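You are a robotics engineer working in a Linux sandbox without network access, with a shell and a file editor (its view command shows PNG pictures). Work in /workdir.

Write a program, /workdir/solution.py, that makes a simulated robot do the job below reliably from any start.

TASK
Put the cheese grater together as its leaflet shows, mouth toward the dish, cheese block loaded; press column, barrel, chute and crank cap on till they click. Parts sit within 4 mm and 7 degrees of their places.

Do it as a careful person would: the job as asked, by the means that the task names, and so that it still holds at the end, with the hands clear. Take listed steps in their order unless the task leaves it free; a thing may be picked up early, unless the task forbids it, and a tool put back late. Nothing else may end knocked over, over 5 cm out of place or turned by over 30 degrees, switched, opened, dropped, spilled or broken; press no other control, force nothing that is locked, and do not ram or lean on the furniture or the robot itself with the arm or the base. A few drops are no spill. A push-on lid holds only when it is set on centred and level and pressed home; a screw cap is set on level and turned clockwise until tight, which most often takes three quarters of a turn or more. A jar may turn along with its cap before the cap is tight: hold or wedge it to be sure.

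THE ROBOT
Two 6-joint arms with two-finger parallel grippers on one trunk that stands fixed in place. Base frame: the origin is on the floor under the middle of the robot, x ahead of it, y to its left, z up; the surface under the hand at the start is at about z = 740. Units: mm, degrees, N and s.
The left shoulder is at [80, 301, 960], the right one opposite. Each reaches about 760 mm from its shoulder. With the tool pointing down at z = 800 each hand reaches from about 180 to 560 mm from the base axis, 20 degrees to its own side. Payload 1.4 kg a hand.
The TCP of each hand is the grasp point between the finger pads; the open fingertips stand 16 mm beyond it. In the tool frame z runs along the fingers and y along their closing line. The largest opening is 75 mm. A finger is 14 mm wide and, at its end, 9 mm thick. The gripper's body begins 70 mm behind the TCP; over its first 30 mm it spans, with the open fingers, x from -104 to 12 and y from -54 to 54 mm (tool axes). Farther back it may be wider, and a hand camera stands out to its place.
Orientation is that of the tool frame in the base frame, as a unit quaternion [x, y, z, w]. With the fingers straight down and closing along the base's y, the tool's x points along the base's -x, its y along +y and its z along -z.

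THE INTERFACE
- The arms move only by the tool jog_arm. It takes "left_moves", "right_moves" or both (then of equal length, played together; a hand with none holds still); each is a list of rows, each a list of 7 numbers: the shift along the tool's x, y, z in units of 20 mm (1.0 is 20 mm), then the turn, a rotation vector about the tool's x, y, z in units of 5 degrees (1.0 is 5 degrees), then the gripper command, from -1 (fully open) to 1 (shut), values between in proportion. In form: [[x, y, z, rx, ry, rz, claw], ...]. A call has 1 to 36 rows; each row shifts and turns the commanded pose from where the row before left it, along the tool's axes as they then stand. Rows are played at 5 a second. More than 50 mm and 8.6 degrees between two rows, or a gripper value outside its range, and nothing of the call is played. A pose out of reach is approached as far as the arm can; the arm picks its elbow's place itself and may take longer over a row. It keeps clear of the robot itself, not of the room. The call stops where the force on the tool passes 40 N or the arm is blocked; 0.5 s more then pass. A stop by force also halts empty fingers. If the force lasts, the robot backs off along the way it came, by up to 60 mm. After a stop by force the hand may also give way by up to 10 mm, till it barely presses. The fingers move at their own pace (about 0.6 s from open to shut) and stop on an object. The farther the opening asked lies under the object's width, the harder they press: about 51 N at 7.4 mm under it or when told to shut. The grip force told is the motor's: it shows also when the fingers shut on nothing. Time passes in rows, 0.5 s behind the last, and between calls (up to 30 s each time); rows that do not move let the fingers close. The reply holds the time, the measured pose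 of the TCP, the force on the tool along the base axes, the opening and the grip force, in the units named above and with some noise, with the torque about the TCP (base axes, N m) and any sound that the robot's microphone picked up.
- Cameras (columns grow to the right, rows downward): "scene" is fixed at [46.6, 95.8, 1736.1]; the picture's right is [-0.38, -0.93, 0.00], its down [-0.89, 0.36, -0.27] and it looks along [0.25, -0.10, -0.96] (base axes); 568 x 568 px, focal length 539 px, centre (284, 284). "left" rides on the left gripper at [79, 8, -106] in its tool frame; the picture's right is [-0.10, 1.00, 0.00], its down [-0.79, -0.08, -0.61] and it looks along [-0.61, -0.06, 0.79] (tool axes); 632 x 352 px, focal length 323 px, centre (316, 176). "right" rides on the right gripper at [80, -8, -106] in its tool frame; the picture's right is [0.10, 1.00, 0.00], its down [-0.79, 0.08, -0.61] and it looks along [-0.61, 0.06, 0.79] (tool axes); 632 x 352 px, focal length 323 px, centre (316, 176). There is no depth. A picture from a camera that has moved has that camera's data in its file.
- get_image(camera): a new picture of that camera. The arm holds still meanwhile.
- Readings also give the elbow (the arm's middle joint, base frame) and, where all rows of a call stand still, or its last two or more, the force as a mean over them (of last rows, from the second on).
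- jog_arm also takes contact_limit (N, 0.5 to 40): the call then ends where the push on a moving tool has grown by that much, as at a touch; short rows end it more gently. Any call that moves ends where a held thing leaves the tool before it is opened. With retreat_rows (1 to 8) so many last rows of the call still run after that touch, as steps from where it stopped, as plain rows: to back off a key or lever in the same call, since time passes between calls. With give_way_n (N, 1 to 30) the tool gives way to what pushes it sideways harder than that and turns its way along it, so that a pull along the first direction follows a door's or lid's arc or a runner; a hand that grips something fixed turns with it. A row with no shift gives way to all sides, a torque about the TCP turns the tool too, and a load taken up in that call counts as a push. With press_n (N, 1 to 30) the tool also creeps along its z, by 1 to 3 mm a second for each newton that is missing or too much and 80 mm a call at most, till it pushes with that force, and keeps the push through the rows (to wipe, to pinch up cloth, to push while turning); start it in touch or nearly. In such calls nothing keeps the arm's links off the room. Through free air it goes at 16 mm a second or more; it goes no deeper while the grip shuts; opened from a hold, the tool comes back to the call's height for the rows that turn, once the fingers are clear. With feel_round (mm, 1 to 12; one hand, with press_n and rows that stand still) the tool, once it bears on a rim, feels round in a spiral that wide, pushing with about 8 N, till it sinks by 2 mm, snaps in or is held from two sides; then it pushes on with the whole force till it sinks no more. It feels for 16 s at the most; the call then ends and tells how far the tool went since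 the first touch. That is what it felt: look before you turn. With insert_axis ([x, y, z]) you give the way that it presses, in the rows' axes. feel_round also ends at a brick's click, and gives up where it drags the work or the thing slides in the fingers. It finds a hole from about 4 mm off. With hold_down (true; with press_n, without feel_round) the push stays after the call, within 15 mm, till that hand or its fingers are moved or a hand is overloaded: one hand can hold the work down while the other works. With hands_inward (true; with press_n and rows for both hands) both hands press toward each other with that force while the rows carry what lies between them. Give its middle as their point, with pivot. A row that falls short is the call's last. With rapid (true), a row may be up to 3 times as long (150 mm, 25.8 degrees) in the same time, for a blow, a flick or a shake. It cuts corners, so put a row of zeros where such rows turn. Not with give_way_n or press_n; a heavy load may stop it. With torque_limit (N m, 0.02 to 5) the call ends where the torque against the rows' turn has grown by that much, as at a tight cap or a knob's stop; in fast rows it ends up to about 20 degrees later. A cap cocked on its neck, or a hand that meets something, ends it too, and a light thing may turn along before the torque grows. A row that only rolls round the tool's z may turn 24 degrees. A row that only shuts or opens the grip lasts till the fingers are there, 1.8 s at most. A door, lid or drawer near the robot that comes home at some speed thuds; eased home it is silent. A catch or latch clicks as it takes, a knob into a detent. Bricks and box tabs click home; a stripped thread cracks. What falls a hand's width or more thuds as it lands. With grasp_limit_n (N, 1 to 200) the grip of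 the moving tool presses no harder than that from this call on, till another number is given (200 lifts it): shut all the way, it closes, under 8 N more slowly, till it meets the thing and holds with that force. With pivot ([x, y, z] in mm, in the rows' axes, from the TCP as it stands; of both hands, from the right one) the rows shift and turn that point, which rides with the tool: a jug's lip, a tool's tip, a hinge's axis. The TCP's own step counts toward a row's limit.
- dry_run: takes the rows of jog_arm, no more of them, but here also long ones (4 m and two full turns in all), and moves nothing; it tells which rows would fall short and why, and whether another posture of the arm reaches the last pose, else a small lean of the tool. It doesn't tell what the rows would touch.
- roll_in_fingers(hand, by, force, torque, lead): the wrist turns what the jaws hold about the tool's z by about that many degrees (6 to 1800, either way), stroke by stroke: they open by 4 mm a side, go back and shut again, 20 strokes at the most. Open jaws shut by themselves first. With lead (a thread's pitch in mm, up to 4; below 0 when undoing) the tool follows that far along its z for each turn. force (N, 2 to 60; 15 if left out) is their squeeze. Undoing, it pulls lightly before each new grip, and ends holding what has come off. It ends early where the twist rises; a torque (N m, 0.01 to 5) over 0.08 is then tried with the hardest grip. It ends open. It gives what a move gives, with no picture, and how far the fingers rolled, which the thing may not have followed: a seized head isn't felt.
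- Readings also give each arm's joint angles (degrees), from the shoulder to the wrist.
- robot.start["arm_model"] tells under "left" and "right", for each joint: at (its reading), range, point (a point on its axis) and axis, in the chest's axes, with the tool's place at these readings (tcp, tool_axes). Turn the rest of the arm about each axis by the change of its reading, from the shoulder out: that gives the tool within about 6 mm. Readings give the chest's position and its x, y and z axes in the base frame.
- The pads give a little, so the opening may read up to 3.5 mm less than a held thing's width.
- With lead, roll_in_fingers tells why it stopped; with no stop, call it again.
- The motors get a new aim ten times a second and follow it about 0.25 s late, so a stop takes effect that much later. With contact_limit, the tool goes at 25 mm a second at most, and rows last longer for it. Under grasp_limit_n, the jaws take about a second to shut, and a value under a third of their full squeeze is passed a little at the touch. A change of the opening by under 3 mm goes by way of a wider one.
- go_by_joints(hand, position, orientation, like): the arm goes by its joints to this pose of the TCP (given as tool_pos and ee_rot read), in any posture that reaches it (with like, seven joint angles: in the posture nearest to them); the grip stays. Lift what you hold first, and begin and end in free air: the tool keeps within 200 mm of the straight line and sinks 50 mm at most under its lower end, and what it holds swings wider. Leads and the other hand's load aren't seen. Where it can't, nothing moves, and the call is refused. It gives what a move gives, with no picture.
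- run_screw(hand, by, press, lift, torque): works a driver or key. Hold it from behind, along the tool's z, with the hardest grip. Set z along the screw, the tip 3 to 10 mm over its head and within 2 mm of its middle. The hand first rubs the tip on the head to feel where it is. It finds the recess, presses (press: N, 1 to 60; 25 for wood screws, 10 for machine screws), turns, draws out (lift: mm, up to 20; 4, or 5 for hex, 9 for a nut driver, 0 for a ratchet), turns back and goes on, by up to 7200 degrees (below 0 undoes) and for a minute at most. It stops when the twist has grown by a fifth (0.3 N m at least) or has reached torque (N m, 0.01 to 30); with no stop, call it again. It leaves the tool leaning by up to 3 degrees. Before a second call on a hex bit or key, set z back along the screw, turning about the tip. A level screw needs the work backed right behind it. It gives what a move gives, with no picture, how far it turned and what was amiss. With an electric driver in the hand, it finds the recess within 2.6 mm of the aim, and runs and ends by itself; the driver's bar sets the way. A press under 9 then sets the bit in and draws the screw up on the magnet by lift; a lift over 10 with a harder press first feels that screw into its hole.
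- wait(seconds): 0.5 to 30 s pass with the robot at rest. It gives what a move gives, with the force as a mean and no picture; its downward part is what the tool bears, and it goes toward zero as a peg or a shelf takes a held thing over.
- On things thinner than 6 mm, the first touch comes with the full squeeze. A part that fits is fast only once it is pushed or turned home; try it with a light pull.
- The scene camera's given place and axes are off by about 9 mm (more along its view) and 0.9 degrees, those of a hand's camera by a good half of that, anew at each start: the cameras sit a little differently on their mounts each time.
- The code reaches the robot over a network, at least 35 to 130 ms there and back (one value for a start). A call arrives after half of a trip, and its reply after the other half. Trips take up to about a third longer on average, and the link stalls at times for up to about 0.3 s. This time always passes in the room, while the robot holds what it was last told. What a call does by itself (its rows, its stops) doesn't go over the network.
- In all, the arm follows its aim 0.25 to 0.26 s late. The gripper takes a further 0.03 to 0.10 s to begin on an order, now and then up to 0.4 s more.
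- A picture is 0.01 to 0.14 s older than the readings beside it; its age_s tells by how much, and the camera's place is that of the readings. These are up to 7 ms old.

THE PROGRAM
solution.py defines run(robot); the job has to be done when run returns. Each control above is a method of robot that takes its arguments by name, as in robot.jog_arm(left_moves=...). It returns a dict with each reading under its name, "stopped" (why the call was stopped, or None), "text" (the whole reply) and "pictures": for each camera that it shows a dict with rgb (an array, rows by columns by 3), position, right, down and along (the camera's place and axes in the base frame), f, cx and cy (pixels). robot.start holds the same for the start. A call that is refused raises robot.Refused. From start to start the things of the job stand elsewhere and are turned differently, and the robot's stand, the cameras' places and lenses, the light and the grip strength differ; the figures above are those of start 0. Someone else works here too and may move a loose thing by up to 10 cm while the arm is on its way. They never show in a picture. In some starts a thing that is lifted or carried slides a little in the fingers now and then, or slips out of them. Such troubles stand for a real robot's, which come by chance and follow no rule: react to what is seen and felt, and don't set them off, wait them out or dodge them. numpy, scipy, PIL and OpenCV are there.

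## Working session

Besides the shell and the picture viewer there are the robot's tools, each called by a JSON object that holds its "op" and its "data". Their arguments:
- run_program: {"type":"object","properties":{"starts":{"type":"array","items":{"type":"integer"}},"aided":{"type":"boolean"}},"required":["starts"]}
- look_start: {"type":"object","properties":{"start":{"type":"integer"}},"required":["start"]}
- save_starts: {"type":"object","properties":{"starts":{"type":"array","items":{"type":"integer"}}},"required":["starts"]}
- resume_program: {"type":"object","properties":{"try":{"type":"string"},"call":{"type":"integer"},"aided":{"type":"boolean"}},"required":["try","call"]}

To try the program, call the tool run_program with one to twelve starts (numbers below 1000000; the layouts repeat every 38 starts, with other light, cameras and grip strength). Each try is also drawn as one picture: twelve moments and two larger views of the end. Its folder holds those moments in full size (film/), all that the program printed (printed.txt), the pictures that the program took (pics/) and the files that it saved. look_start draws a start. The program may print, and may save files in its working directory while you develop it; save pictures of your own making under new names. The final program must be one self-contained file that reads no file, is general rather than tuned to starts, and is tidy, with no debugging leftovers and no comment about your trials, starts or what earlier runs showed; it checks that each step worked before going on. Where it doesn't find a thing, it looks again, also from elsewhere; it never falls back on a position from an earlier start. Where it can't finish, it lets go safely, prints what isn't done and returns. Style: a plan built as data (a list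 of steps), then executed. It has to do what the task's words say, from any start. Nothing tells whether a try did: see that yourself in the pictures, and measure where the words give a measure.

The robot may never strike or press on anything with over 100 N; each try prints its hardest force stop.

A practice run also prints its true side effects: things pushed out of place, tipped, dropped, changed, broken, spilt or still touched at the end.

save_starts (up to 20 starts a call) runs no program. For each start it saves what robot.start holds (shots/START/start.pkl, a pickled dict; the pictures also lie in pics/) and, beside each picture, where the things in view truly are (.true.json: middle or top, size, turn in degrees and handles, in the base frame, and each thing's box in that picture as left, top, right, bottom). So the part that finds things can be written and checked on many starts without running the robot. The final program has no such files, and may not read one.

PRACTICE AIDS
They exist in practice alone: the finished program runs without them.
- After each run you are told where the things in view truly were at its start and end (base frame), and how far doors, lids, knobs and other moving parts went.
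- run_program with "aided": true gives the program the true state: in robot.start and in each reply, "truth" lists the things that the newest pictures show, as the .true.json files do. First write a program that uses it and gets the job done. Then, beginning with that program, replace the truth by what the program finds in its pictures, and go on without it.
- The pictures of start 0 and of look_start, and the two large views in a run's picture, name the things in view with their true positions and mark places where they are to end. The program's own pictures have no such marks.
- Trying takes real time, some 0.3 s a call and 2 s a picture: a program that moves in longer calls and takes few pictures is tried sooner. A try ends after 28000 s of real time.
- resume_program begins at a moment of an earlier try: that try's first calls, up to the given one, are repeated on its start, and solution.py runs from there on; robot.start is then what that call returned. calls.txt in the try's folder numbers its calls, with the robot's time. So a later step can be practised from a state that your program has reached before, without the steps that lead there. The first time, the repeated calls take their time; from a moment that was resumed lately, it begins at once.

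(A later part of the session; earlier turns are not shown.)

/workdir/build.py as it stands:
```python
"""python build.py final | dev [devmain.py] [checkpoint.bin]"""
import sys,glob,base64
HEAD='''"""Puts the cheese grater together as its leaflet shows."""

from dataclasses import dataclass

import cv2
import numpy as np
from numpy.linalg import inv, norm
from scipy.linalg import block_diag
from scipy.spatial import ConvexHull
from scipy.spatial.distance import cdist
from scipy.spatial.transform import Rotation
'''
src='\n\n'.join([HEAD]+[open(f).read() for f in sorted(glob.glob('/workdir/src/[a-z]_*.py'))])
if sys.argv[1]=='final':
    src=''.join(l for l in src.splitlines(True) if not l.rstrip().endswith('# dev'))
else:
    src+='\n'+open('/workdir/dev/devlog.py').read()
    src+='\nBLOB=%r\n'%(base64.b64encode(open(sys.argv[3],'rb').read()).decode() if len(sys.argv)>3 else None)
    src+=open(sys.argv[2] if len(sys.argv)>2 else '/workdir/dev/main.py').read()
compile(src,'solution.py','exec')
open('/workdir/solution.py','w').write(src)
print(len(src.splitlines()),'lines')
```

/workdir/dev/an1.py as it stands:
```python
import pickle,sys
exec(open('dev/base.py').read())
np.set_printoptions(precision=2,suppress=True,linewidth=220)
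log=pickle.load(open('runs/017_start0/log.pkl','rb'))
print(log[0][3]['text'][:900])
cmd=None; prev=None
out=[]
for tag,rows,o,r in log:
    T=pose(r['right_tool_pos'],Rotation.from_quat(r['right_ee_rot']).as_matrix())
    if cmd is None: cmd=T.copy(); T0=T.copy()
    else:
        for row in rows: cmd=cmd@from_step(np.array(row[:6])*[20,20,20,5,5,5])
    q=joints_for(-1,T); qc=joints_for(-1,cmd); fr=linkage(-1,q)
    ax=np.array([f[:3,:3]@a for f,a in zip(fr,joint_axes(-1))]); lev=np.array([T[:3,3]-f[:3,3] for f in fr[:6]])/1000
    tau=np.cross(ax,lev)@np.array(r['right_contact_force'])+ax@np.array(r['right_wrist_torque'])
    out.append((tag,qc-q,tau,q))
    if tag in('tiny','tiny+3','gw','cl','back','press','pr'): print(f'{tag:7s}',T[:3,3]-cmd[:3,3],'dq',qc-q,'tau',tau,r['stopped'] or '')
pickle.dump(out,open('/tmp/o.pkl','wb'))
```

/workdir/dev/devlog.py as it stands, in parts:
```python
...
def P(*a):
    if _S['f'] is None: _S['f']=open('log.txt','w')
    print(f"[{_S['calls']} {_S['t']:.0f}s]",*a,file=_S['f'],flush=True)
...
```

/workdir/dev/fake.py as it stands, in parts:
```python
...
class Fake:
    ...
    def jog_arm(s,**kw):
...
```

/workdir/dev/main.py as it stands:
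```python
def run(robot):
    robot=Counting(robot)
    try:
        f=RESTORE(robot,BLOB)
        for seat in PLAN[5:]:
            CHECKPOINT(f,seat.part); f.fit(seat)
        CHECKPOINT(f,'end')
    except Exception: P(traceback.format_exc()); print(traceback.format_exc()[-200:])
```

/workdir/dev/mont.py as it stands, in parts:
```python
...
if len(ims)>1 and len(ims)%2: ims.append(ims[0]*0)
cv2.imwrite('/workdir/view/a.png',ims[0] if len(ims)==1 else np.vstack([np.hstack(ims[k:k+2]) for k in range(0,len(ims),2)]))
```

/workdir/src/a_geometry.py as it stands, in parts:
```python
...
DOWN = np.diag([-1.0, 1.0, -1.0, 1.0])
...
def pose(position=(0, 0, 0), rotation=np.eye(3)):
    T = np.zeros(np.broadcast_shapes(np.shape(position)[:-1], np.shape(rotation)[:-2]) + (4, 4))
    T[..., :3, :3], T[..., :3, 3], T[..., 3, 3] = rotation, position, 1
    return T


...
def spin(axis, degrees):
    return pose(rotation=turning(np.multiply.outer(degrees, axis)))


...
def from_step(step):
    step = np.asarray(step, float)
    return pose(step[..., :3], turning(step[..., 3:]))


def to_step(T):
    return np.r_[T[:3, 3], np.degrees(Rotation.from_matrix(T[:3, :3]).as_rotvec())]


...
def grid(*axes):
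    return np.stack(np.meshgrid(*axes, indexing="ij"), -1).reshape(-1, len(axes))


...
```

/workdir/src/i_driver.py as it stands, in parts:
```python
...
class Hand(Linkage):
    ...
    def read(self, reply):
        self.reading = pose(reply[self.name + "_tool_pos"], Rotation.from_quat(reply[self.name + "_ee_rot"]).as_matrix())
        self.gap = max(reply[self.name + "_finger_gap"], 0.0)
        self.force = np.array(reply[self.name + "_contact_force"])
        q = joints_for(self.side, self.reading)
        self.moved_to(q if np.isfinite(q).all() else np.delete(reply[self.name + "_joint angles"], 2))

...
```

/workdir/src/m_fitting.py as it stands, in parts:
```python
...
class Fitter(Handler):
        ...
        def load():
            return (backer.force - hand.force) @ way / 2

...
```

```bash
cd /workdir; cat >> dev/an1.py <<'EOF'
print('----')
cmd=None; last=None; ax=np.array([-.524,0,.852]); B=np.array([np.cross(Y,ax),Y,ax])
for tag,rows,o,r in log:
    T=pose(r['right_tool_pos'],Rotation.from_quat(r['right_ee_rot']).as_matrix())
    if cmd is None: cmd=T.copy()
    else:
        for row in rows: cmd=cmd@from_step(np.array(row[:6])*[20,20,20,5,5,5])
    if last is not None and tag in ('ax','still','fwd','bwd','press'):
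        s=np.sum(rows,0)[:6]*[20,20,20,5,5,5]; e=to_step(inv(cmd)@T); mv=to_step(inv(last)@T)
        print(f'{tag:6s}',' '.join(f'{v:5.1f}' for v in s),'| moved',' '.join(f'{v:5.1f}' for v in mv),'| err',' '.join(f'{v:5.1f}' for v in e),'| F',' '.join(f'{v:5.1f}' for v in T[:3,:3].T@r['right_contact_force']),f"{r['time_s']-t:.1f}")
    last=T; t=r['time_s']
EOF
python dev/an1.py | sed -n '/----/,$p'
```

```text
----
still    0.0   0.0   0.0   0.0   0.0   0.0 | moved   0.2   1.7  -0.2  -0.4  -0.0   0.0 | err   0.2   1.7  -0.2  -0.4  -0.0   0.0 | F  -0.3  -0.9   1.4 1.2
ax       5.0   0.0   0.0   0.0   0.0   0.0 | moved   5.7   1.9  -0.8  -0.3   0.4   0.6 | err   1.5   4.3  -1.1  -0.8   0.4   0.7 | F  -1.9   0.1  -1.2 0.8
still    0.0   0.0   0.0   0.0   0.0   0.0 | moved  -0.1   0.1   0.1   0.0  -0.1  -0.1 | err   1.4   4.5  -1.0  -0.7   0.3   0.6 | F  -2.0   1.0  -0.5 1.0
ax      -5.0   0.0   0.0   0.0   0.0   0.0 | moved  -4.0   0.8   1.0  -0.3  -0.4  -0.7 | err   2.4   5.2  -0.1  -1.0  -0.1  -0.2 | F   2.5  -0.2   1.2 0.9
still    0.0   0.0   0.0   0.0   0.0   0.0 | moved  -0.6  -0.8  -0.3   0.2  -0.2   0.0 | err   1.8   4.4  -0.3  -0.8  -0.3  -0.2 | F   1.8   0.6   1.9 1.0
ax      -5.0   0.0   0.0   0.0   0.0   0.0 | moved  -6.6   0.1   0.2  -0.3  -0.4  -0.7 | err   0.1   4.5  -0.2  -1.1  -0.6  -0.9 | F   2.1   0.2   1.2 0.8
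still    0.0   0.0   0.0   0.0   0.0   0.0 | moved   0.0   0.3   0.0  -0.1   0.0   0.2 | err   0.2   4.8  -0.1  -1.2  -0.6  -0.7 | F   3.0   0.6   1.6 1.0
ax       5.0   0.0   0.0   0.0   0.0   0.0 | moved   4.7   0.4  -0.2   0.1   0.5   0.7 | err  -0.1   5.1  -0.3  -1.1  -0.1   0.0 | F  -1.6   0.2  -0.6 0.7
still    0.0   0.0   0.0   0.0   0.0   0.0 | moved   0.1   0.1  -0.0  -0.1  -0.1   0.0 | err   0.0   5.3  -0.4  -1.1  -0.1   0.1 | F  -1.8  -0.0  -1.0 1.0
ax       0.0   5.0   0.0   0.0   0.0   0.0 | moved   1.4   7.0   0.9  -0.7   0.1  -0.1 | err   1.5   7.3   0.4  -1.8  -0.1   0.0 | F   1.9  -2.7   1.5 0.8
still    0.0   0.0   0.0   0.0   0.0   0.0 | moved  -0.2  -0.2  -0.0   0.1  -0.1   0.0 | err   1.3   7.0   0.4  -1.7  -0.2   0.0 | F   1.9  -2.5   2.0 1.0
ax       0.0  -5.0   0.0   0.0   0.0   0.0 | moved   0.1  -7.2  -1.3   0.9   0.1   0.3 | err   1.4   4.8  -0.7  -0.9  -0.1   0.3 | F  -1.2   2.1  -1.5 0.8
still    0.0   0.0   0.0   0.0   0.0   0.0 | moved   0.0  -0.1   0.0  -0.1  -0.0  -0.1 | err   1.4   4.7  -0.7  -0.9  -0.1   0.2 | F  -1.5   2.2  -1.1 0.9
ax       0.0  -5.0   0.0   0.0   0.0   0.0 | moved  -0.3  -6.9  -0.3   0.7   0.0  -0.1 | err   1.1   2.8  -0.9  -0.2  -0.1   0.1 | F  -0.7   3.0  -1.3 0.8
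still    0.0   0.0   0.0   0.0   0.0   0.0 | moved  -0.4   0.2   0.1  -0.2  -0.0  -0.1 | err   0.8   3.0  -0.7  -0.5  -0.1  -0.0 | F  -0.3   2.6  -0.1 1.0
ax       0.0   5.0   0.0   0.0   0.0   0.0 | moved   0.4   5.8   0.3  -0.6   0.1  -0.2 | err   1.1   3.8  -0.5  -1.0  -0.1  -0.2 | F   1.2  -2.5   0.6 0.8
still    0.0   0.0   0.0   0.0   0.0   0.0 | moved  -0.5   0.4   0.1  -0.0  -0.2  -0.1 | err   0.6   4.2  -0.3  -1.0  -0.3  -0.2 | F   0.4  -1.8   0.5 0.9
ax       0.0   0.0   5.0   0.0   0.0   0.0 | moved   1.3   3.8   4.5  -0.8   0.2   0.1 | err   1.9   8.1  -1.0  -1.9  -0.0  -0.2 | F   0.0   1.1  -2.5 0.8
still    0.0   0.0   0.0   0.0   0.0   0.0 | moved  -0.6  -0.6   0.6   0.1  -0.2  -0.1 | err   1.3   7.5  -0.4  -1.7  -0.2  -0.3 | F   0.0   0.8  -2.0 1.0
ax       0.0   0.0  -5.0   0.0   0.0   0.0 | moved  -2.2  -4.2  -2.9   0.8  -0.4  -0.3 | err  -0.9   3.2   1.8  -1.0  -0.6  -0.6 | F   0.5  -1.6   3.5 0.8
still    0.0   0.0   0.0   0.0   0.0   0.0 | moved   0.3   0.2  -1.2   0.1   0.2   0.2 | err  -0.5   3.4   0.6  -0.9  -0.4  -0.4 | F   0.8  -1.9   2.7 1.0
ax       0.0   0.0  -5.0   0.0   0.0   0.0 | moved   0.1  -1.4  -4.8   0.5   0.2   0.2 | err  -0.4   1.9   0.9  -0.4  -0.2  -0.2 | F   1.3  -1.3   1.9 0.7
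still    0.0   0.0   0.0   0.0   0.0   0.0 | moved   0.7   0.8  -0.1  -0.2   0.1   0.1 | err   0.3   2.7   0.8  -0.6  -0.1  -0.1 | F   1.0   0.0   2.9 1.0
ax       0.0   0.0   5.0   0.0   0.0   0.0 | moved   1.5   4.3   3.7  -0.9   0.3   0.2 | err   1.8   7.0  -0.5  -1.5   0.2   0.1 | F   0.6   1.1  -1.5 0.8
still    0.0   0.0   0.0   0.0   0.0   0.0 | moved  -0.2  -0.5   0.2   0.1  -0.1  -0.1 | err   1.6   6.5  -0.2  -1.4   0.1   0.0 | F   0.2   2.3  -1.4 1.0
ax       0.0   0.0   0.0   2.0   0.0   0.0 | moved   0.2   1.8   0.8   1.1  -0.1  -0.0 | err   1.8   8.4   0.2  -2.3  -0.1  -0.0 | F   0.2  -1.9  -0.2 0.8
still    0.0   0.0   0.0   0.0   0.0   0.0 | moved  -1.1  -1.5   0.3   0.5  -0.2  -0.1 | err   0.7   6.8   0.6  -1.8  -0.3  -0.1 | F   1.0  -1.7   1.2 0.9
ax       0.0   0.0   0.0  -2.0   0.0   0.0 | moved  -1.2  -6.3  -1.1  -0.1   0.1  -0.2 | err  -0.5   0.5  -0.3   0.2  -0.2  -0.3 | F  -1.0   2.6  -0.6 0.8
still    0.0   0.0   0.0   0.0   0.0   0.0 | moved   1.2   2.1  -0.2  -0.3   0.3   0.3 | err   0.7   2.6  -0.6  -0.2   0.2  -0.0 | F  -0.0   2.7  -1.6 1.0
ax       0.0   0.0   0.0  -2.0   0.0   0.0 | moved  -1.1  -2.1  -0.0  -1.6  -0.2  -0.4 | err  -0.3   0.5  -0.6   0.2  -0.0  -0.4 | F   0.2   2.7  -0.6 0.8
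still    0.0   0.0   0.0   0.0   0.0   0.0 | moved   1.0   2.2  -0.2  -0.4   0.1   0.1 | err   0.7   2.7  -0.7  -0.2   0.1  -0.3 | F  -0.9   2.3  -1.2 1.0
ax       0.0   0.0   0.0   2.0   0.0   0.0 | moved   0.5   5.4   0.9   0.1  -0.2   0.2 | err   1.2   8.1  -0.2  -2.1  -0.1  -0.1 | F   1.2  -2.2   1.0 0.7
still    0.0   0.0   0.0   0.0   0.0   0.0 | moved  -0.4  -0.9  -0.2   0.2   0.1  -0.1 | err   0.8   7.2  -0.3  -1.9  -0.0  -0.2 | F   1.1  -1.3  -0.1 1.0
ax       0.0   0.0   0.0   0.0   2.0   0.0 | moved  -3.2  -3.6   0.7   0.7   1.0  -0.8 | err  -2.4   3.6   0.4  -1.1  -1.0  -1.0 | F   1.3   0.7   1.6 0.8
still    0.0   0.0   0.0   0.0   0.0   0.0 | moved   1.4   0.5  -0.1  -0.1   0.3   0.3 | err  -1.0   4.1   0.3  -1.2  -0.7  -0.7 | F   2.8   0.7   0.8 1.0
ax       0.0   0.0   0.0   0.0  -2.0   0.0 | moved   4.5   1.4  -1.8   0.2  -0.3   0.5 | err   3.5   5.4  -1.6  -1.0   1.0  -0.1 | F  -2.4  -0.0  -0.8 0.7
still    0.0   0.0   0.0   0.0   0.0   0.0 | moved  -1.2  -1.3   0.7   0.2  -0.3  -0.3 | err   2.3   4.1  -0.9  -0.8   0.7  -0.4 | F  -1.8  -0.6  -1.7 1.0
ax       0.0   0.0   0.0   0.0  -2.0   0.0 | moved   1.7   1.2  -0.3   0.1  -1.6   0.3 | err   4.0   5.3  -1.4  -0.7   1.1  -0.2 | F   0.1  -0.5   0.3 0.8
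still    0.0   0.0   0.0   0.0   0.0   0.0 | moved  -1.5  -0.2   0.2   0.1  -0.4  -0.3 | err   2.5   5.1  -1.1  -0.7   0.7  -0.4 | F  -1.3  -0.8  -0.2 1.0
ax       0.0   0.0   0.0   0.0   2.0   0.0 | moved  -4.1  -1.3   1.5  -0.4   0.3  -0.4 | err  -1.6   3.9   0.4  -1.1  -1.0  -0.8 | F   1.6   0.8   0.0 0.8
still    0.0   0.0   0.0   0.0   0.0   0.0 | moved   1.1   1.3  -0.1  -0.3   0.4   0.2 | err  -0.5   5.2   0.3  -1.3  -0.6  -0.6 | F   2.6   0.6   1.7 0.9
ax       0.0   0.0   0.0   0.0   0.0   2.0 | moved  -0.2   0.4  -0.0   0.2   0.1   1.3 | err  -0.5   5.6   0.3  -1.2  -0.5  -1.3 | F   2.5   0.5   0.1 0.8
still    0.0   0.0   0.0   0.0   0.0   0.0 | moved   0.2  -1.1  -0.7   0.3   0.0   0.3 | err  -0.4   4.5  -0.4  -0.9  -0.5  -1.0 | F   0.3   2.6  -0.6 1.0
ax       0.0   0.0   0.0   0.0   0.0  -2.0 | moved  -0.4   0.4   0.6  -0.2  -0.0  -0.5 | err  -1.0   4.9   0.2  -1.1  -0.5   0.5 | F  -0.5  -1.5  -0.8 0.8
still    0.0   0.0   0.0   0.0   0.0   0.0 | moved   0.0  -0.0   0.0  -0.0   0.0  -0.1 | err  -1.0   4.9   0.2  -1.2  -0.5   0.4 | F  -0.5  -1.3  -0.1 1.0
ax       0.0   0.0   0.0   0.0   0.0  -2.0 | moved   2.6   1.4  -0.4  -0.2   0.1  -1.6 | err   1.4   6.4  -0.2  -1.4  -0.4   0.8 | F  -0.2  -2.3   0.9 0.7
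still    0.0   0.0   0.0   0.0   0.0   0.0 | moved   0.0  -0.1   0.0  -0.0   0.0  -0.3 | err   1.4   6.3  -0.2  -1.4  -0.4   0.6 | F   0.0  -2.4   0.5 1.0
ax       0.0   0.0   0.0   0.0   0.0   2.0 | moved  -3.2  -1.6   0.1   0.3  -0.2   0.1 | err  -1.6   4.6  -0.1  -1.1  -0.6  -1.3 | F   2.1  -0.5   1.0 0.8
still    0.0   0.0   0.0   0.0   0.0   0.0 | moved   0.7  -0.6  -0.3   0.0   0.1   0.2 | err  -0.9   4.0  -0.3  -1.0  -0.4  -1.1 | F   0.3   2.6  -0.2 1.0
fwd     -1.0   0.0   1.7   0.0   0.0   0.0 | moved  -0.6   1.5   1.5  -0.3  -0.0   0.2 | err  -0.4   5.5  -0.6  -1.3  -0.4  -0.9 | F   0.0   2.8  -2.2 0.8
still    0.0   0.0   0.0   0.0   0.0   0.0 | moved  -0.1  -0.1   0.0   0.0   0.0  -0.0 | err  -0.5   5.4  -0.5  -1.3  -0.4  -0.9 | F   0.9   2.8  -1.5 0.9
fwd     -1.0   0.0   1.7   0.0   0.0   0.0 | moved   0.1   2.3   1.6  -0.4   0.1   0.4 | err   0.7   7.8  -0.6  -1.7  -0.3  -0.5 | F  -0.1   2.9  -1.5 0.8
still    0.0   0.0   0.0   0.0   0.0   0.0 | moved   0.0  -0.2   0.0   0.1   0.0   0.0 | err   0.7   7.6  -0.6  -1.6  -0.3  -0.5 | F  -0.5   1.6  -3.0 1.0
fwd     -1.0   0.0   1.7   0.0   0.0   0.0 | moved  -0.1   0.8   1.1  -0.2   0.1   0.1 | err   1.6   8.4  -1.2  -1.8  -0.2  -0.4 | F   0.3   2.6  -3.2 0.8
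still    0.0   0.0   0.0   0.0   0.0   0.0 | moved  -0.1  -0.1  -0.0  -0.0   0.0  -0.0 | err   1.6   8.3  -1.3  -1.8  -0.2  -0.4 | F  -0.2   1.3  -0.6 0.9
fwd     -1.0   0.0   1.7   0.0   0.0   0.0 | moved  -1.0   0.4   1.8  -0.0   0.0   0.1 | err   1.6   8.8  -1.2  -1.8  -0.1  -0.3 | F   0.1   2.8  -2.2 0.8
still    0.0   0.0   0.0   0.0   0.0   0.0 | moved  -0.1  -0.4   0.2   0.1   0.0  -0.1 | err   1.5   8.4  -1.1  -1.7  -0.1  -0.4 | F  -0.7   0.3  -2.4 1.0
fwd     -1.0   0.0   1.7   0.0   0.0   0.0 | moved  -0.5   0.1   2.1  -0.1  -0.0   0.1 | err   2.1   8.5  -0.7  -1.9  -0.1  -0.4 | F  -0.2   1.5  -2.0 0.8
still    0.0   0.0   0.0   0.0   0.0   0.0 | moved  -0.3  -0.5   0.2   0.1  -0.0  -0.2 | err   1.8   8.0  -0.5  -1.8  -0.2  -0.5 | F   0.1   2.3  -2.8 0.9
fwd     -1.0   0.0   1.7   0.0   0.0   0.0 | moved  -0.7   0.3   2.0  -0.1  -0.0   0.1 | err   2.1   8.4  -0.2  -1.9  -0.2  -0.4 | F  -0.2   1.9  -2.5 0.8
still    0.0   0.0   0.0   0.0   0.0   0.0 | moved  -0.1  -0.2   0.0  -0.0   0.0   0.0 | err   2.0   8.2  -0.2  -1.9  -0.2  -0.4 | F  -0.3   1.5  -2.2 1.0
fwd     -1.0   0.0   1.7   0.0   0.0   0.0 | moved  -1.1   0.3   1.8  -0.0   0.0   0.0 | err   2.0   8.5  -0.1  -1.9  -0.2  -0.4 | F  -0.7   1.9  -2.0 0.8
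still    0.0   0.0   0.0   0.0   0.0   0.0 | moved  -0.0  -0.3  -0.0   0.1  -0.0   0.0 | err   1.9   8.2  -0.1  -1.8  -0.2  -0.4 | F   0.5   2.4  -3.3 1.0
fwd     -1.0   0.0   1.7   0.0   0.0   0.0 | moved  -0.9   0.1   1.7  -0.1   0.0  -0.0 | err   2.1   8.4  -0.1  -1.9  -0.2  -0.4 | F   0.3   1.4  -3.4 0.7
still    0.0   0.0   0.0   0.0   0.0   0.0 | moved  -0.2  -0.3   0.0   0.1  -0.0   0.0 | err   1.9   8.1  -0.1  -1.8  -0.2  -0.4 | F  -0.3   1.6  -2.3 1.0
fwd     -1.0   0.0   1.7   0.0   0.0   0.0 | moved  -1.1   0.0   0.8   0.0   0.0  -0.1 | err   1.8   8.1  -1.0  -1.8  -0.2  -0.5 | F   0.2   1.7  -2.7 0.8
still    0.0   0.0   0.0   0.0   0.0   0.0 | moved   0.1   0.1   0.8   0.0   0.0   0.1 | err   1.9   8.2  -0.2  -1.7  -0.1  -0.4 | F  -0.1   1.5  -2.1 1.0
fwd     -1.0   0.0   1.7   0.0   0.0   0.0 | moved  -0.9  -0.2   0.9  -0.0  -0.0  -0.1 | err   2.1   8.1  -1.0  -1.8  -0.2  -0.5 | F   0.3   2.0  -2.1 0.8
still    0.0   0.0   0.0   0.0   0.0   0.0 | moved  -0.5  -0.7   0.1   0.1  -0.1  -0.0 | err   1.5   7.4  -0.8  -1.7  -0.2  -0.5 | F  -0.1   1.7  -1.9 1.0
bwd      1.0   0.0  -1.7   0.0   0.0   0.0 | moved   0.5  -1.1  -0.9   0.1   0.1   0.1 | err   1.0   6.3   0.1  -1.5  -0.1  -0.4 | F  -1.3  -0.3  -0.8 1.3
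bwd      1.0   0.0  -1.7   0.0   0.0   0.0 | moved   1.8  -1.1  -1.1   0.3   0.1   0.3 | err   1.7   5.2   0.7  -1.3   0.0  -0.1 | F   0.5  -1.5   1.0 1.4
bwd      1.0   0.0  -1.7   0.0   0.0   0.0 | moved   1.1  -1.4  -1.5   0.4   0.1   0.1 | err   1.8   3.7   0.9  -0.9   0.1  -0.1 | F   0.8  -1.7   2.7 1.4
bwd      1.0   0.0  -1.7   0.0   0.0   0.0 | moved   2.4  -0.5  -2.0   0.2   0.2  -0.1 | err   3.1   3.2   0.6  -0.6   0.3  -0.1 | F   0.6  -1.4   2.5 1.4
bwd      1.0   0.0  -1.7   0.0   0.0   0.0 | moved  -0.4  -1.7  -1.8   0.2  -0.1  -0.3 | err   1.6   1.5   0.5  -0.4   0.1  -0.4 | F   0.4  -1.4   4.3 1.3
bwd      1.0   0.0  -1.7   0.0   0.0   0.0 | moved   1.2   1.2  -0.9   0.1  -0.1   0.3 | err   1.8   2.7   1.3  -0.4   0.0  -0.2 | F   1.2  -2.1   3.2 1.4
bwd      1.0   0.0  -1.7   0.0   0.0   0.0 | moved   1.3  -0.6  -1.9   0.0  -0.1   0.2 | err   2.0   2.0   1.1  -0.4  -0.0   0.0 | F   0.6  -1.1   2.9 1.4
bwd      1.0   0.0  -1.7   0.0   0.0   0.0 | moved   1.6   1.2  -1.5  -0.1   0.2   0.1 | err   2.6   3.2   1.3  -0.5   0.2   0.2 | F   0.8  -1.4   2.3 1.4
bwd      1.0   0.0  -1.7   0.0   0.0   0.0 | moved   0.7  -1.3  -2.6   0.2  -0.2  -0.4 | err   2.3   1.9   0.4  -0.3  -0.0  -0.2 | F   0.6  -1.9   2.9 1.4
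bwd      1.0   0.0  -1.7   0.0   0.0   0.0 | moved   0.5  -0.8  -1.6   0.2  -0.0  -0.0 | err   1.7   1.0   0.6  -0.1  -0.1  -0.2 | F  -1.3  -0.3   0.8 1.3
press    0.0   0.0   0.0   0.0   0.0   0.0 | moved  -4.2   7.1   8.9  -1.7  -0.1   0.0 | err  -2.5   8.1   9.4  -1.9  -0.2  -0.2 | F  -0.7   2.3  -1.9 1.4
press    0.0   0.0   0.0   0.0   0.0   0.0 | moved  -4.9  -0.3   8.2   0.0  -0.1  -0.1 | err  -7.3   8.1  17.6  -1.8  -0.3  -0.3 | F   1.0   2.0  -2.6 1.4
press    0.0   0.0   0.0   0.0   0.0   0.0 | moved  -5.3   0.5   9.6   0.0   0.2   0.1 | err -12.7   8.9  27.1  -1.8  -0.1  -0.2 | F  -0.2   1.9  -2.4 1.4
```

```bash
cd /workdir; cat > dev/an2.py <<'EOF'
import pickle,numpy as np
import matplotlib; matplotlib.use('Agg')
import matplotlib.pyplot as plt
o=pickle.load(open('/tmp/o.pkl','rb'))[:-3]
dq=np.array([x[1] for x in o]); q=np.array([x[3] for x in o]); tau=np.array([x[2] for x in o]); qc=q+dq
fig,ax=plt.subplots(6,1,figsize=(16,12))
for j in range(6):
    ax[j].plot(qc[44:,j],'.-',label='cmd'); ax[j].plot(q[44:,j],'.-'); ax[j].grid()
plt.tight_layout(); plt.savefig('view/a.png',dpi=80)
EOF
rm -f view/a.png; python dev/an2.py 2>&1 | tail -1
```

```text
ModuleNotFoundError: No module named 'matplotlib'
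```

```bash
cd /workdir; cat > dev/plot.py <<'EOF'
import numpy as np, cv2
def plot(panels,fn='view/a.png',W=1500,H=170):
    ims=[]
    for series in panels:
        im=np.full((H,W,3),255,np.uint8); lo=min(np.min(s) for s in series); hi=max(np.max(s) for s in series); hi=max(hi,lo+1e-6)
        for s,c in zip(series,[(255,0,0),(0,0,255),(0,150,0),(0,0,0)]):
            p=np.c_[np.linspace(50,W-10,len(s)),H-8-(np.array(s)-lo)/(hi-lo)*(H-16)].astype(np.int32)
            cv2.polylines(im,[p],False,c,1,cv2.LINE_AA)
            for x in p: cv2.circle(im,tuple(int(v) for v in x),2,c,-1)
        cv2.putText(im,f'{hi:.1f}',(0,14),0,.45,(0,0,0)); cv2.putText(im,f'{lo:.1f}',(0,H-4),0,.45,(0,0,0)); im[-1]=0; ims.append(im)
    cv2.imwrite(fn,np.vstack(ims))
EOF
cat > dev/an2.py <<'EOF'
import pickle,numpy as np
exec(open('dev/plot.py').read())
o=pickle.load(open('/tmp/o.pkl','rb'))[:-3]
dq=np.array([x[1] for x in o]); q=np.array([x[3] for x in o]); tau=np.array([x[2] for x in o]); qc=q+dq
plot([[qc[44:,j]-np.mean(dq[44:,j]),q[44:,j]] for j in range(6)])
EOF
rm -f view/a.png; python dev/an2.py 2>&1 | tail -1
```

```text
(no output)
```

View /workdir/view/a.png

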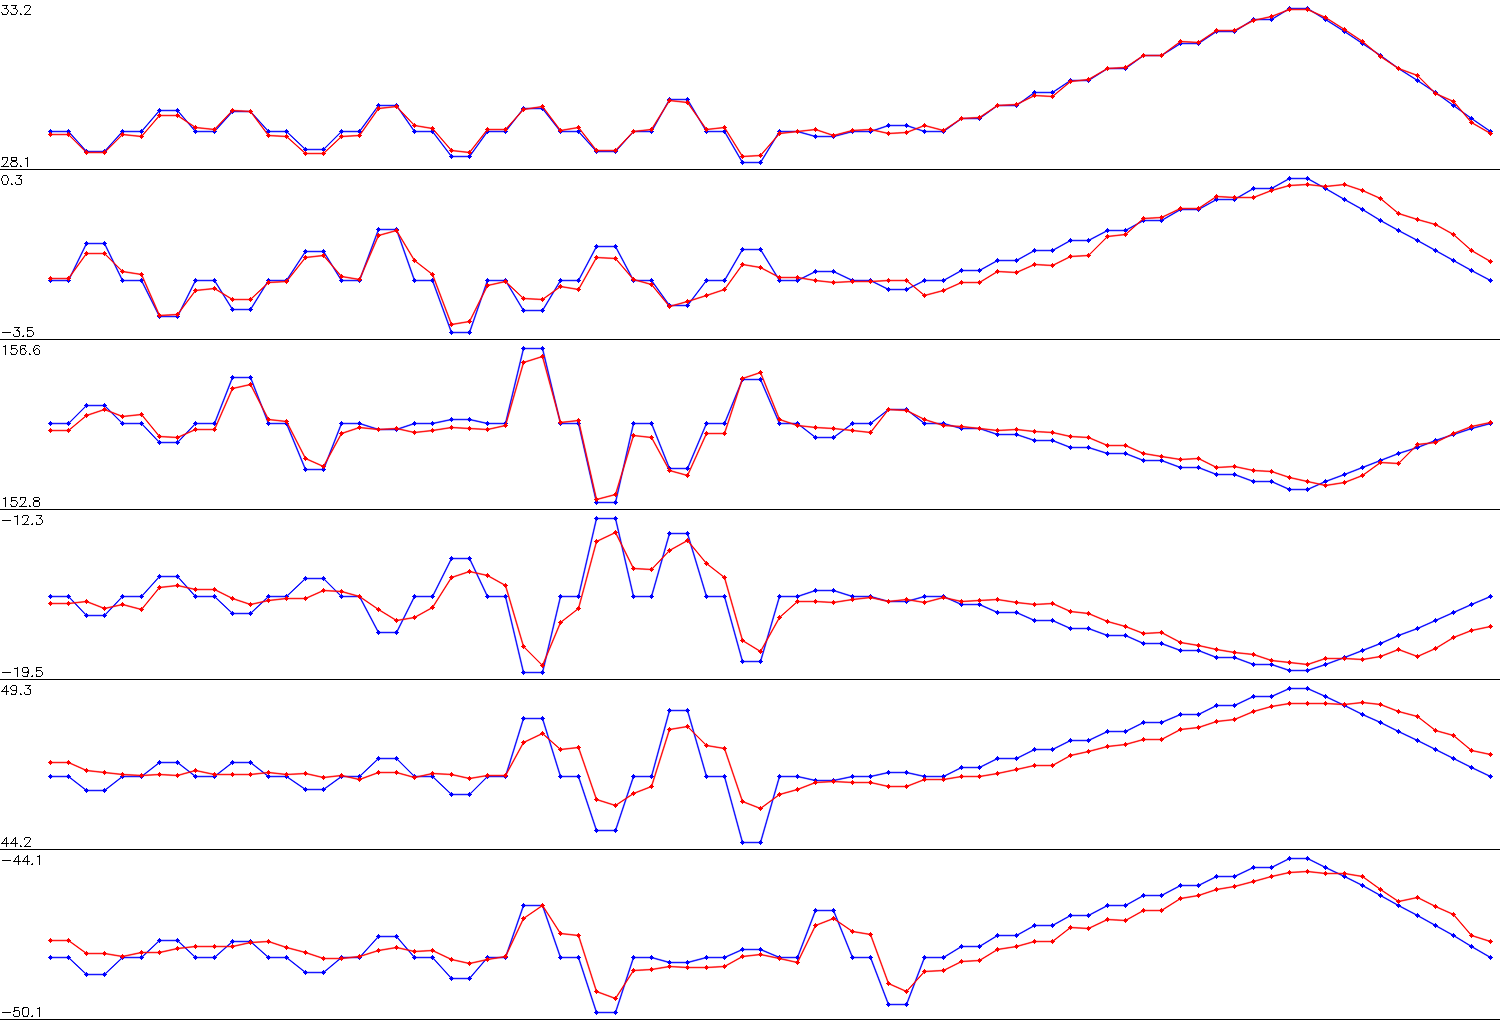

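```bash
cd /workdir; cat > dev/an3.py <<'EOF'
import pickle,numpy as np
np.set_printoptions(precision=2,suppress=True,linewidth=220)
o=pickle.load(open('/tmp/o.pkl','rb'))[:-3]
dq=np.array([x[1] for x in o])[44:]; q=np.array([x[3] for x in o])[44:]; tau=np.array([x[2] for x in o])[44:]
for j in range(6):
    A=np.c_[dq[:,j],np.ones(len(dq))]; c=np.linalg.lstsq(A,tau[:,j],rcond=None)[0]
    print(j,'Nm/deg',round(c[0],2),'Nm/rad',round(c[0]*57.3),'off',round(c[1],2),'res',np.std(tau[:,j]-A@c).round(2),'dq range',np.percentile(dq[:,j],[3,50,97]),'tau range',np.percentile(tau[:,j],[3,50,97]))
EOF
python dev/an3.py; cat > dev/exp2.py <<'EOF'
def run(robot):
    import pickle
    log=[]; st={}
    def rd(r,h): return pose(r[h+'_tool_pos'],Rotation.from_quat(r[h+'_ee_rot']).as_matrix())
    def J(h,tag,steps,claw=1.0,**o):
        rows=[[*(np.array(r)/[20,20,20,5,5,5]).tolist(),claw] for r in steps]
        r=robot.jog_arm(**{h+'_moves':rows},**o); r.pop('pictures',None); r.pop('truth',None); log.append((h,tag,rows,o,r)); st[h]=rd(r,h); return r
    Z6=[0]*6
    for h,x,y,tilt,yaw in (('left',330,330,30,20),('right',400,-90,-25,-30)):
        J(h,'still',[Z6]*3)
        goal=pose((x,y,775))@spin(Z,yaw)@spin(Y,-tilt)@DOWN
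        d=to_step(inv(st[h])@goal); n=14; P=[st[h]@from_step(d*k/n) for k in range(n+1)]
        J(h,'go',[to_step(inv(a)@b) for a,b in zip(P,P[1:])]+[Z6]*2)
        def W(tag,v,still=3): return J(h,tag,[[*(st[h][:3,:3].T@np.array(v,float)),0,0,0]]+[Z6]*still)
        for k in range(30):
            r=W('down',(0,0,-2))
            if r[h+'_contact_force'][2]>26 or r['stopped']: break
        for v in ((1,0,0),(-1,0,0),(-1,0,0),(1,0,0),(0,1,0),(0,-1,0),(0,-1,0),(0,1,0)):
            for k in range(2): W('side',3*np.array(v))
        for k in range(12): W('up',(0,0,2))
        J(h,'out',[[*(st[h][:3,:3].T@np.array((0,0,20.))),0,0,0]]*8)
    pickle.dump(log,open('log.pkl','wb'))
EOF
python build.py dev dev/exp2.py; python - <<'EOF'
import json
for s in range(6):
    d=[t for c in ('scene','left','right') for t in json.load(open(f'/workdir/shots/{s}/pics/000_{c}.true.json'))['things']]
    import math
    print(s,[round(min(math.hypot(t['centre'][0]-x,t['centre'][1]-y) for t in d)) for x,y in ((330,330),(400,-90),(380,270),(420,-110))])
EOF
```

```text
0 Nm/deg 0.12 Nm/rad 7 off 0.03 res 0.29 dq range [-0.24 -0.05  0.15] tau range [-0.49  0.03  0.51]
1 Nm/deg -0.29 Nm/rad -17 off 0.14 res 0.32 dq range [-0.38  0.15  0.51] tau range [-0.5   0.12  0.76]
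2 Nm/deg -2.44 Nm/rad -140 off -0.55 res 0.49 dq range [-0.58 -0.33 -0.04] tau range [-0.69  0.46  1.16]
3 Nm/deg -0.05 Nm/rad -3 off 0.07 res 0.31 dq range [-2.03 -0.92  0.46] tau range [-0.35  0.21  0.59]
4 Nm/deg -0.01 Nm/rad 0 off -0.01 res 0.22 dq range [-0.16  0.97  1.47] tau range [-0.32 -0.06  0.4 ]
5 Nm/deg 0.02 Nm/rad 1 off 0.0 res 0.08 dq range [0.05 1.05 1.51] tau range [-0.12  0.02  0.14]
1806 lines
0 [83, 90, 86, 99]
1 [46, 94, 21, 108]
2 [32, 8, 94, 27]
3 [65, 59, 34, 48]
4 [40, 26, 89, 5]
5 [34, 53, 74, 77]
```

{"op": "run_program", "data": {"starts": [0]}}

```text
start 0: the program ran to its end; ended at 139 s after 96 calls; force stops 0; side effects: none; picture: runs/018_start0/film.png
truly, at the start (base frame, mm): grater foot middle [272.0, 101.0, 758.0], turned -90.0 degrees; cheese dish middle [391.0, 176.0, 757.0], turned 102.0 degrees; grater drum middle [517.0, 74.0, 788.0], turned -111.0 degrees; grater crank middle [414.0, -1.0, 759.0], turned 148.0 degrees; cheese block middle [311.0, -155.0, 758.0], turned 77.0 degrees; cheese pusher middle [517.0, -130.0, 771.0], turned 15.0 degrees; grater column middle [254.0, 239.0, 774.0], turned 165.0 degrees; grater barrel middle [518.0, 299.0, 783.0], turned -96.0 degrees; crank cap middle [410.0, 351.0, 747.0], turned 65.0 degrees; feed chute middle [293.0, -88.0, 761.0], turned 164.0 degrees; cast iron pot middle [335.0, -485.0, 778.0], turned -90.0 degrees; mill hopper middle [365.0, -280.0, 770.0], turned 0.0 degrees; cross bar middle [530.0, -460.0, 751.0], turned -180.0 degrees; sieve disc middle [300.0, -665.0, 751.0], turned 90.0 degrees; mill paddle middle [435.0, -670.0, 786.0], turned 120.0 degrees; mill crank middle [535.0, -641.0, 760.0], turned -90.0 degrees
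truly, at the end (base frame, mm): grater foot middle [272.0, 101.0, 758.0], turned -90.0 degrees; cheese dish middle [391.0, 176.0, 757.0], turned 102.0 degrees; grater drum middle [517.0, 74.0, 788.0], turned -111.0 degrees; grater crank middle [414.0, -1.0, 759.0], turned 148.0 degrees; cheese block middle [311.0, -155.0, 758.0], turned 77.0 degrees; cheese pusher middle [567.0, -114.0, 760.0], turned 2.0 degrees; grater column middle [254.0, 239.0, 774.0], turned 165.0 degrees; grater barrel middle [518.0, 299.0, 783.0], turned -96.0 degrees; crank cap middle [410.0, 351.0, 747.0], turned 65.0 degrees; feed chute middle [293.0, -88.0, 761.0], turned 164.0 degrees; mill hopper middle [365.0, -280.0, 770.0], turned 0.0 degrees; cheese grater leaflet middle [714.0, -17.0, 873.0], turned -90.0 degrees; cast iron pot middle [335.0, -485.0, 778.0], turned -90.0 degrees
```

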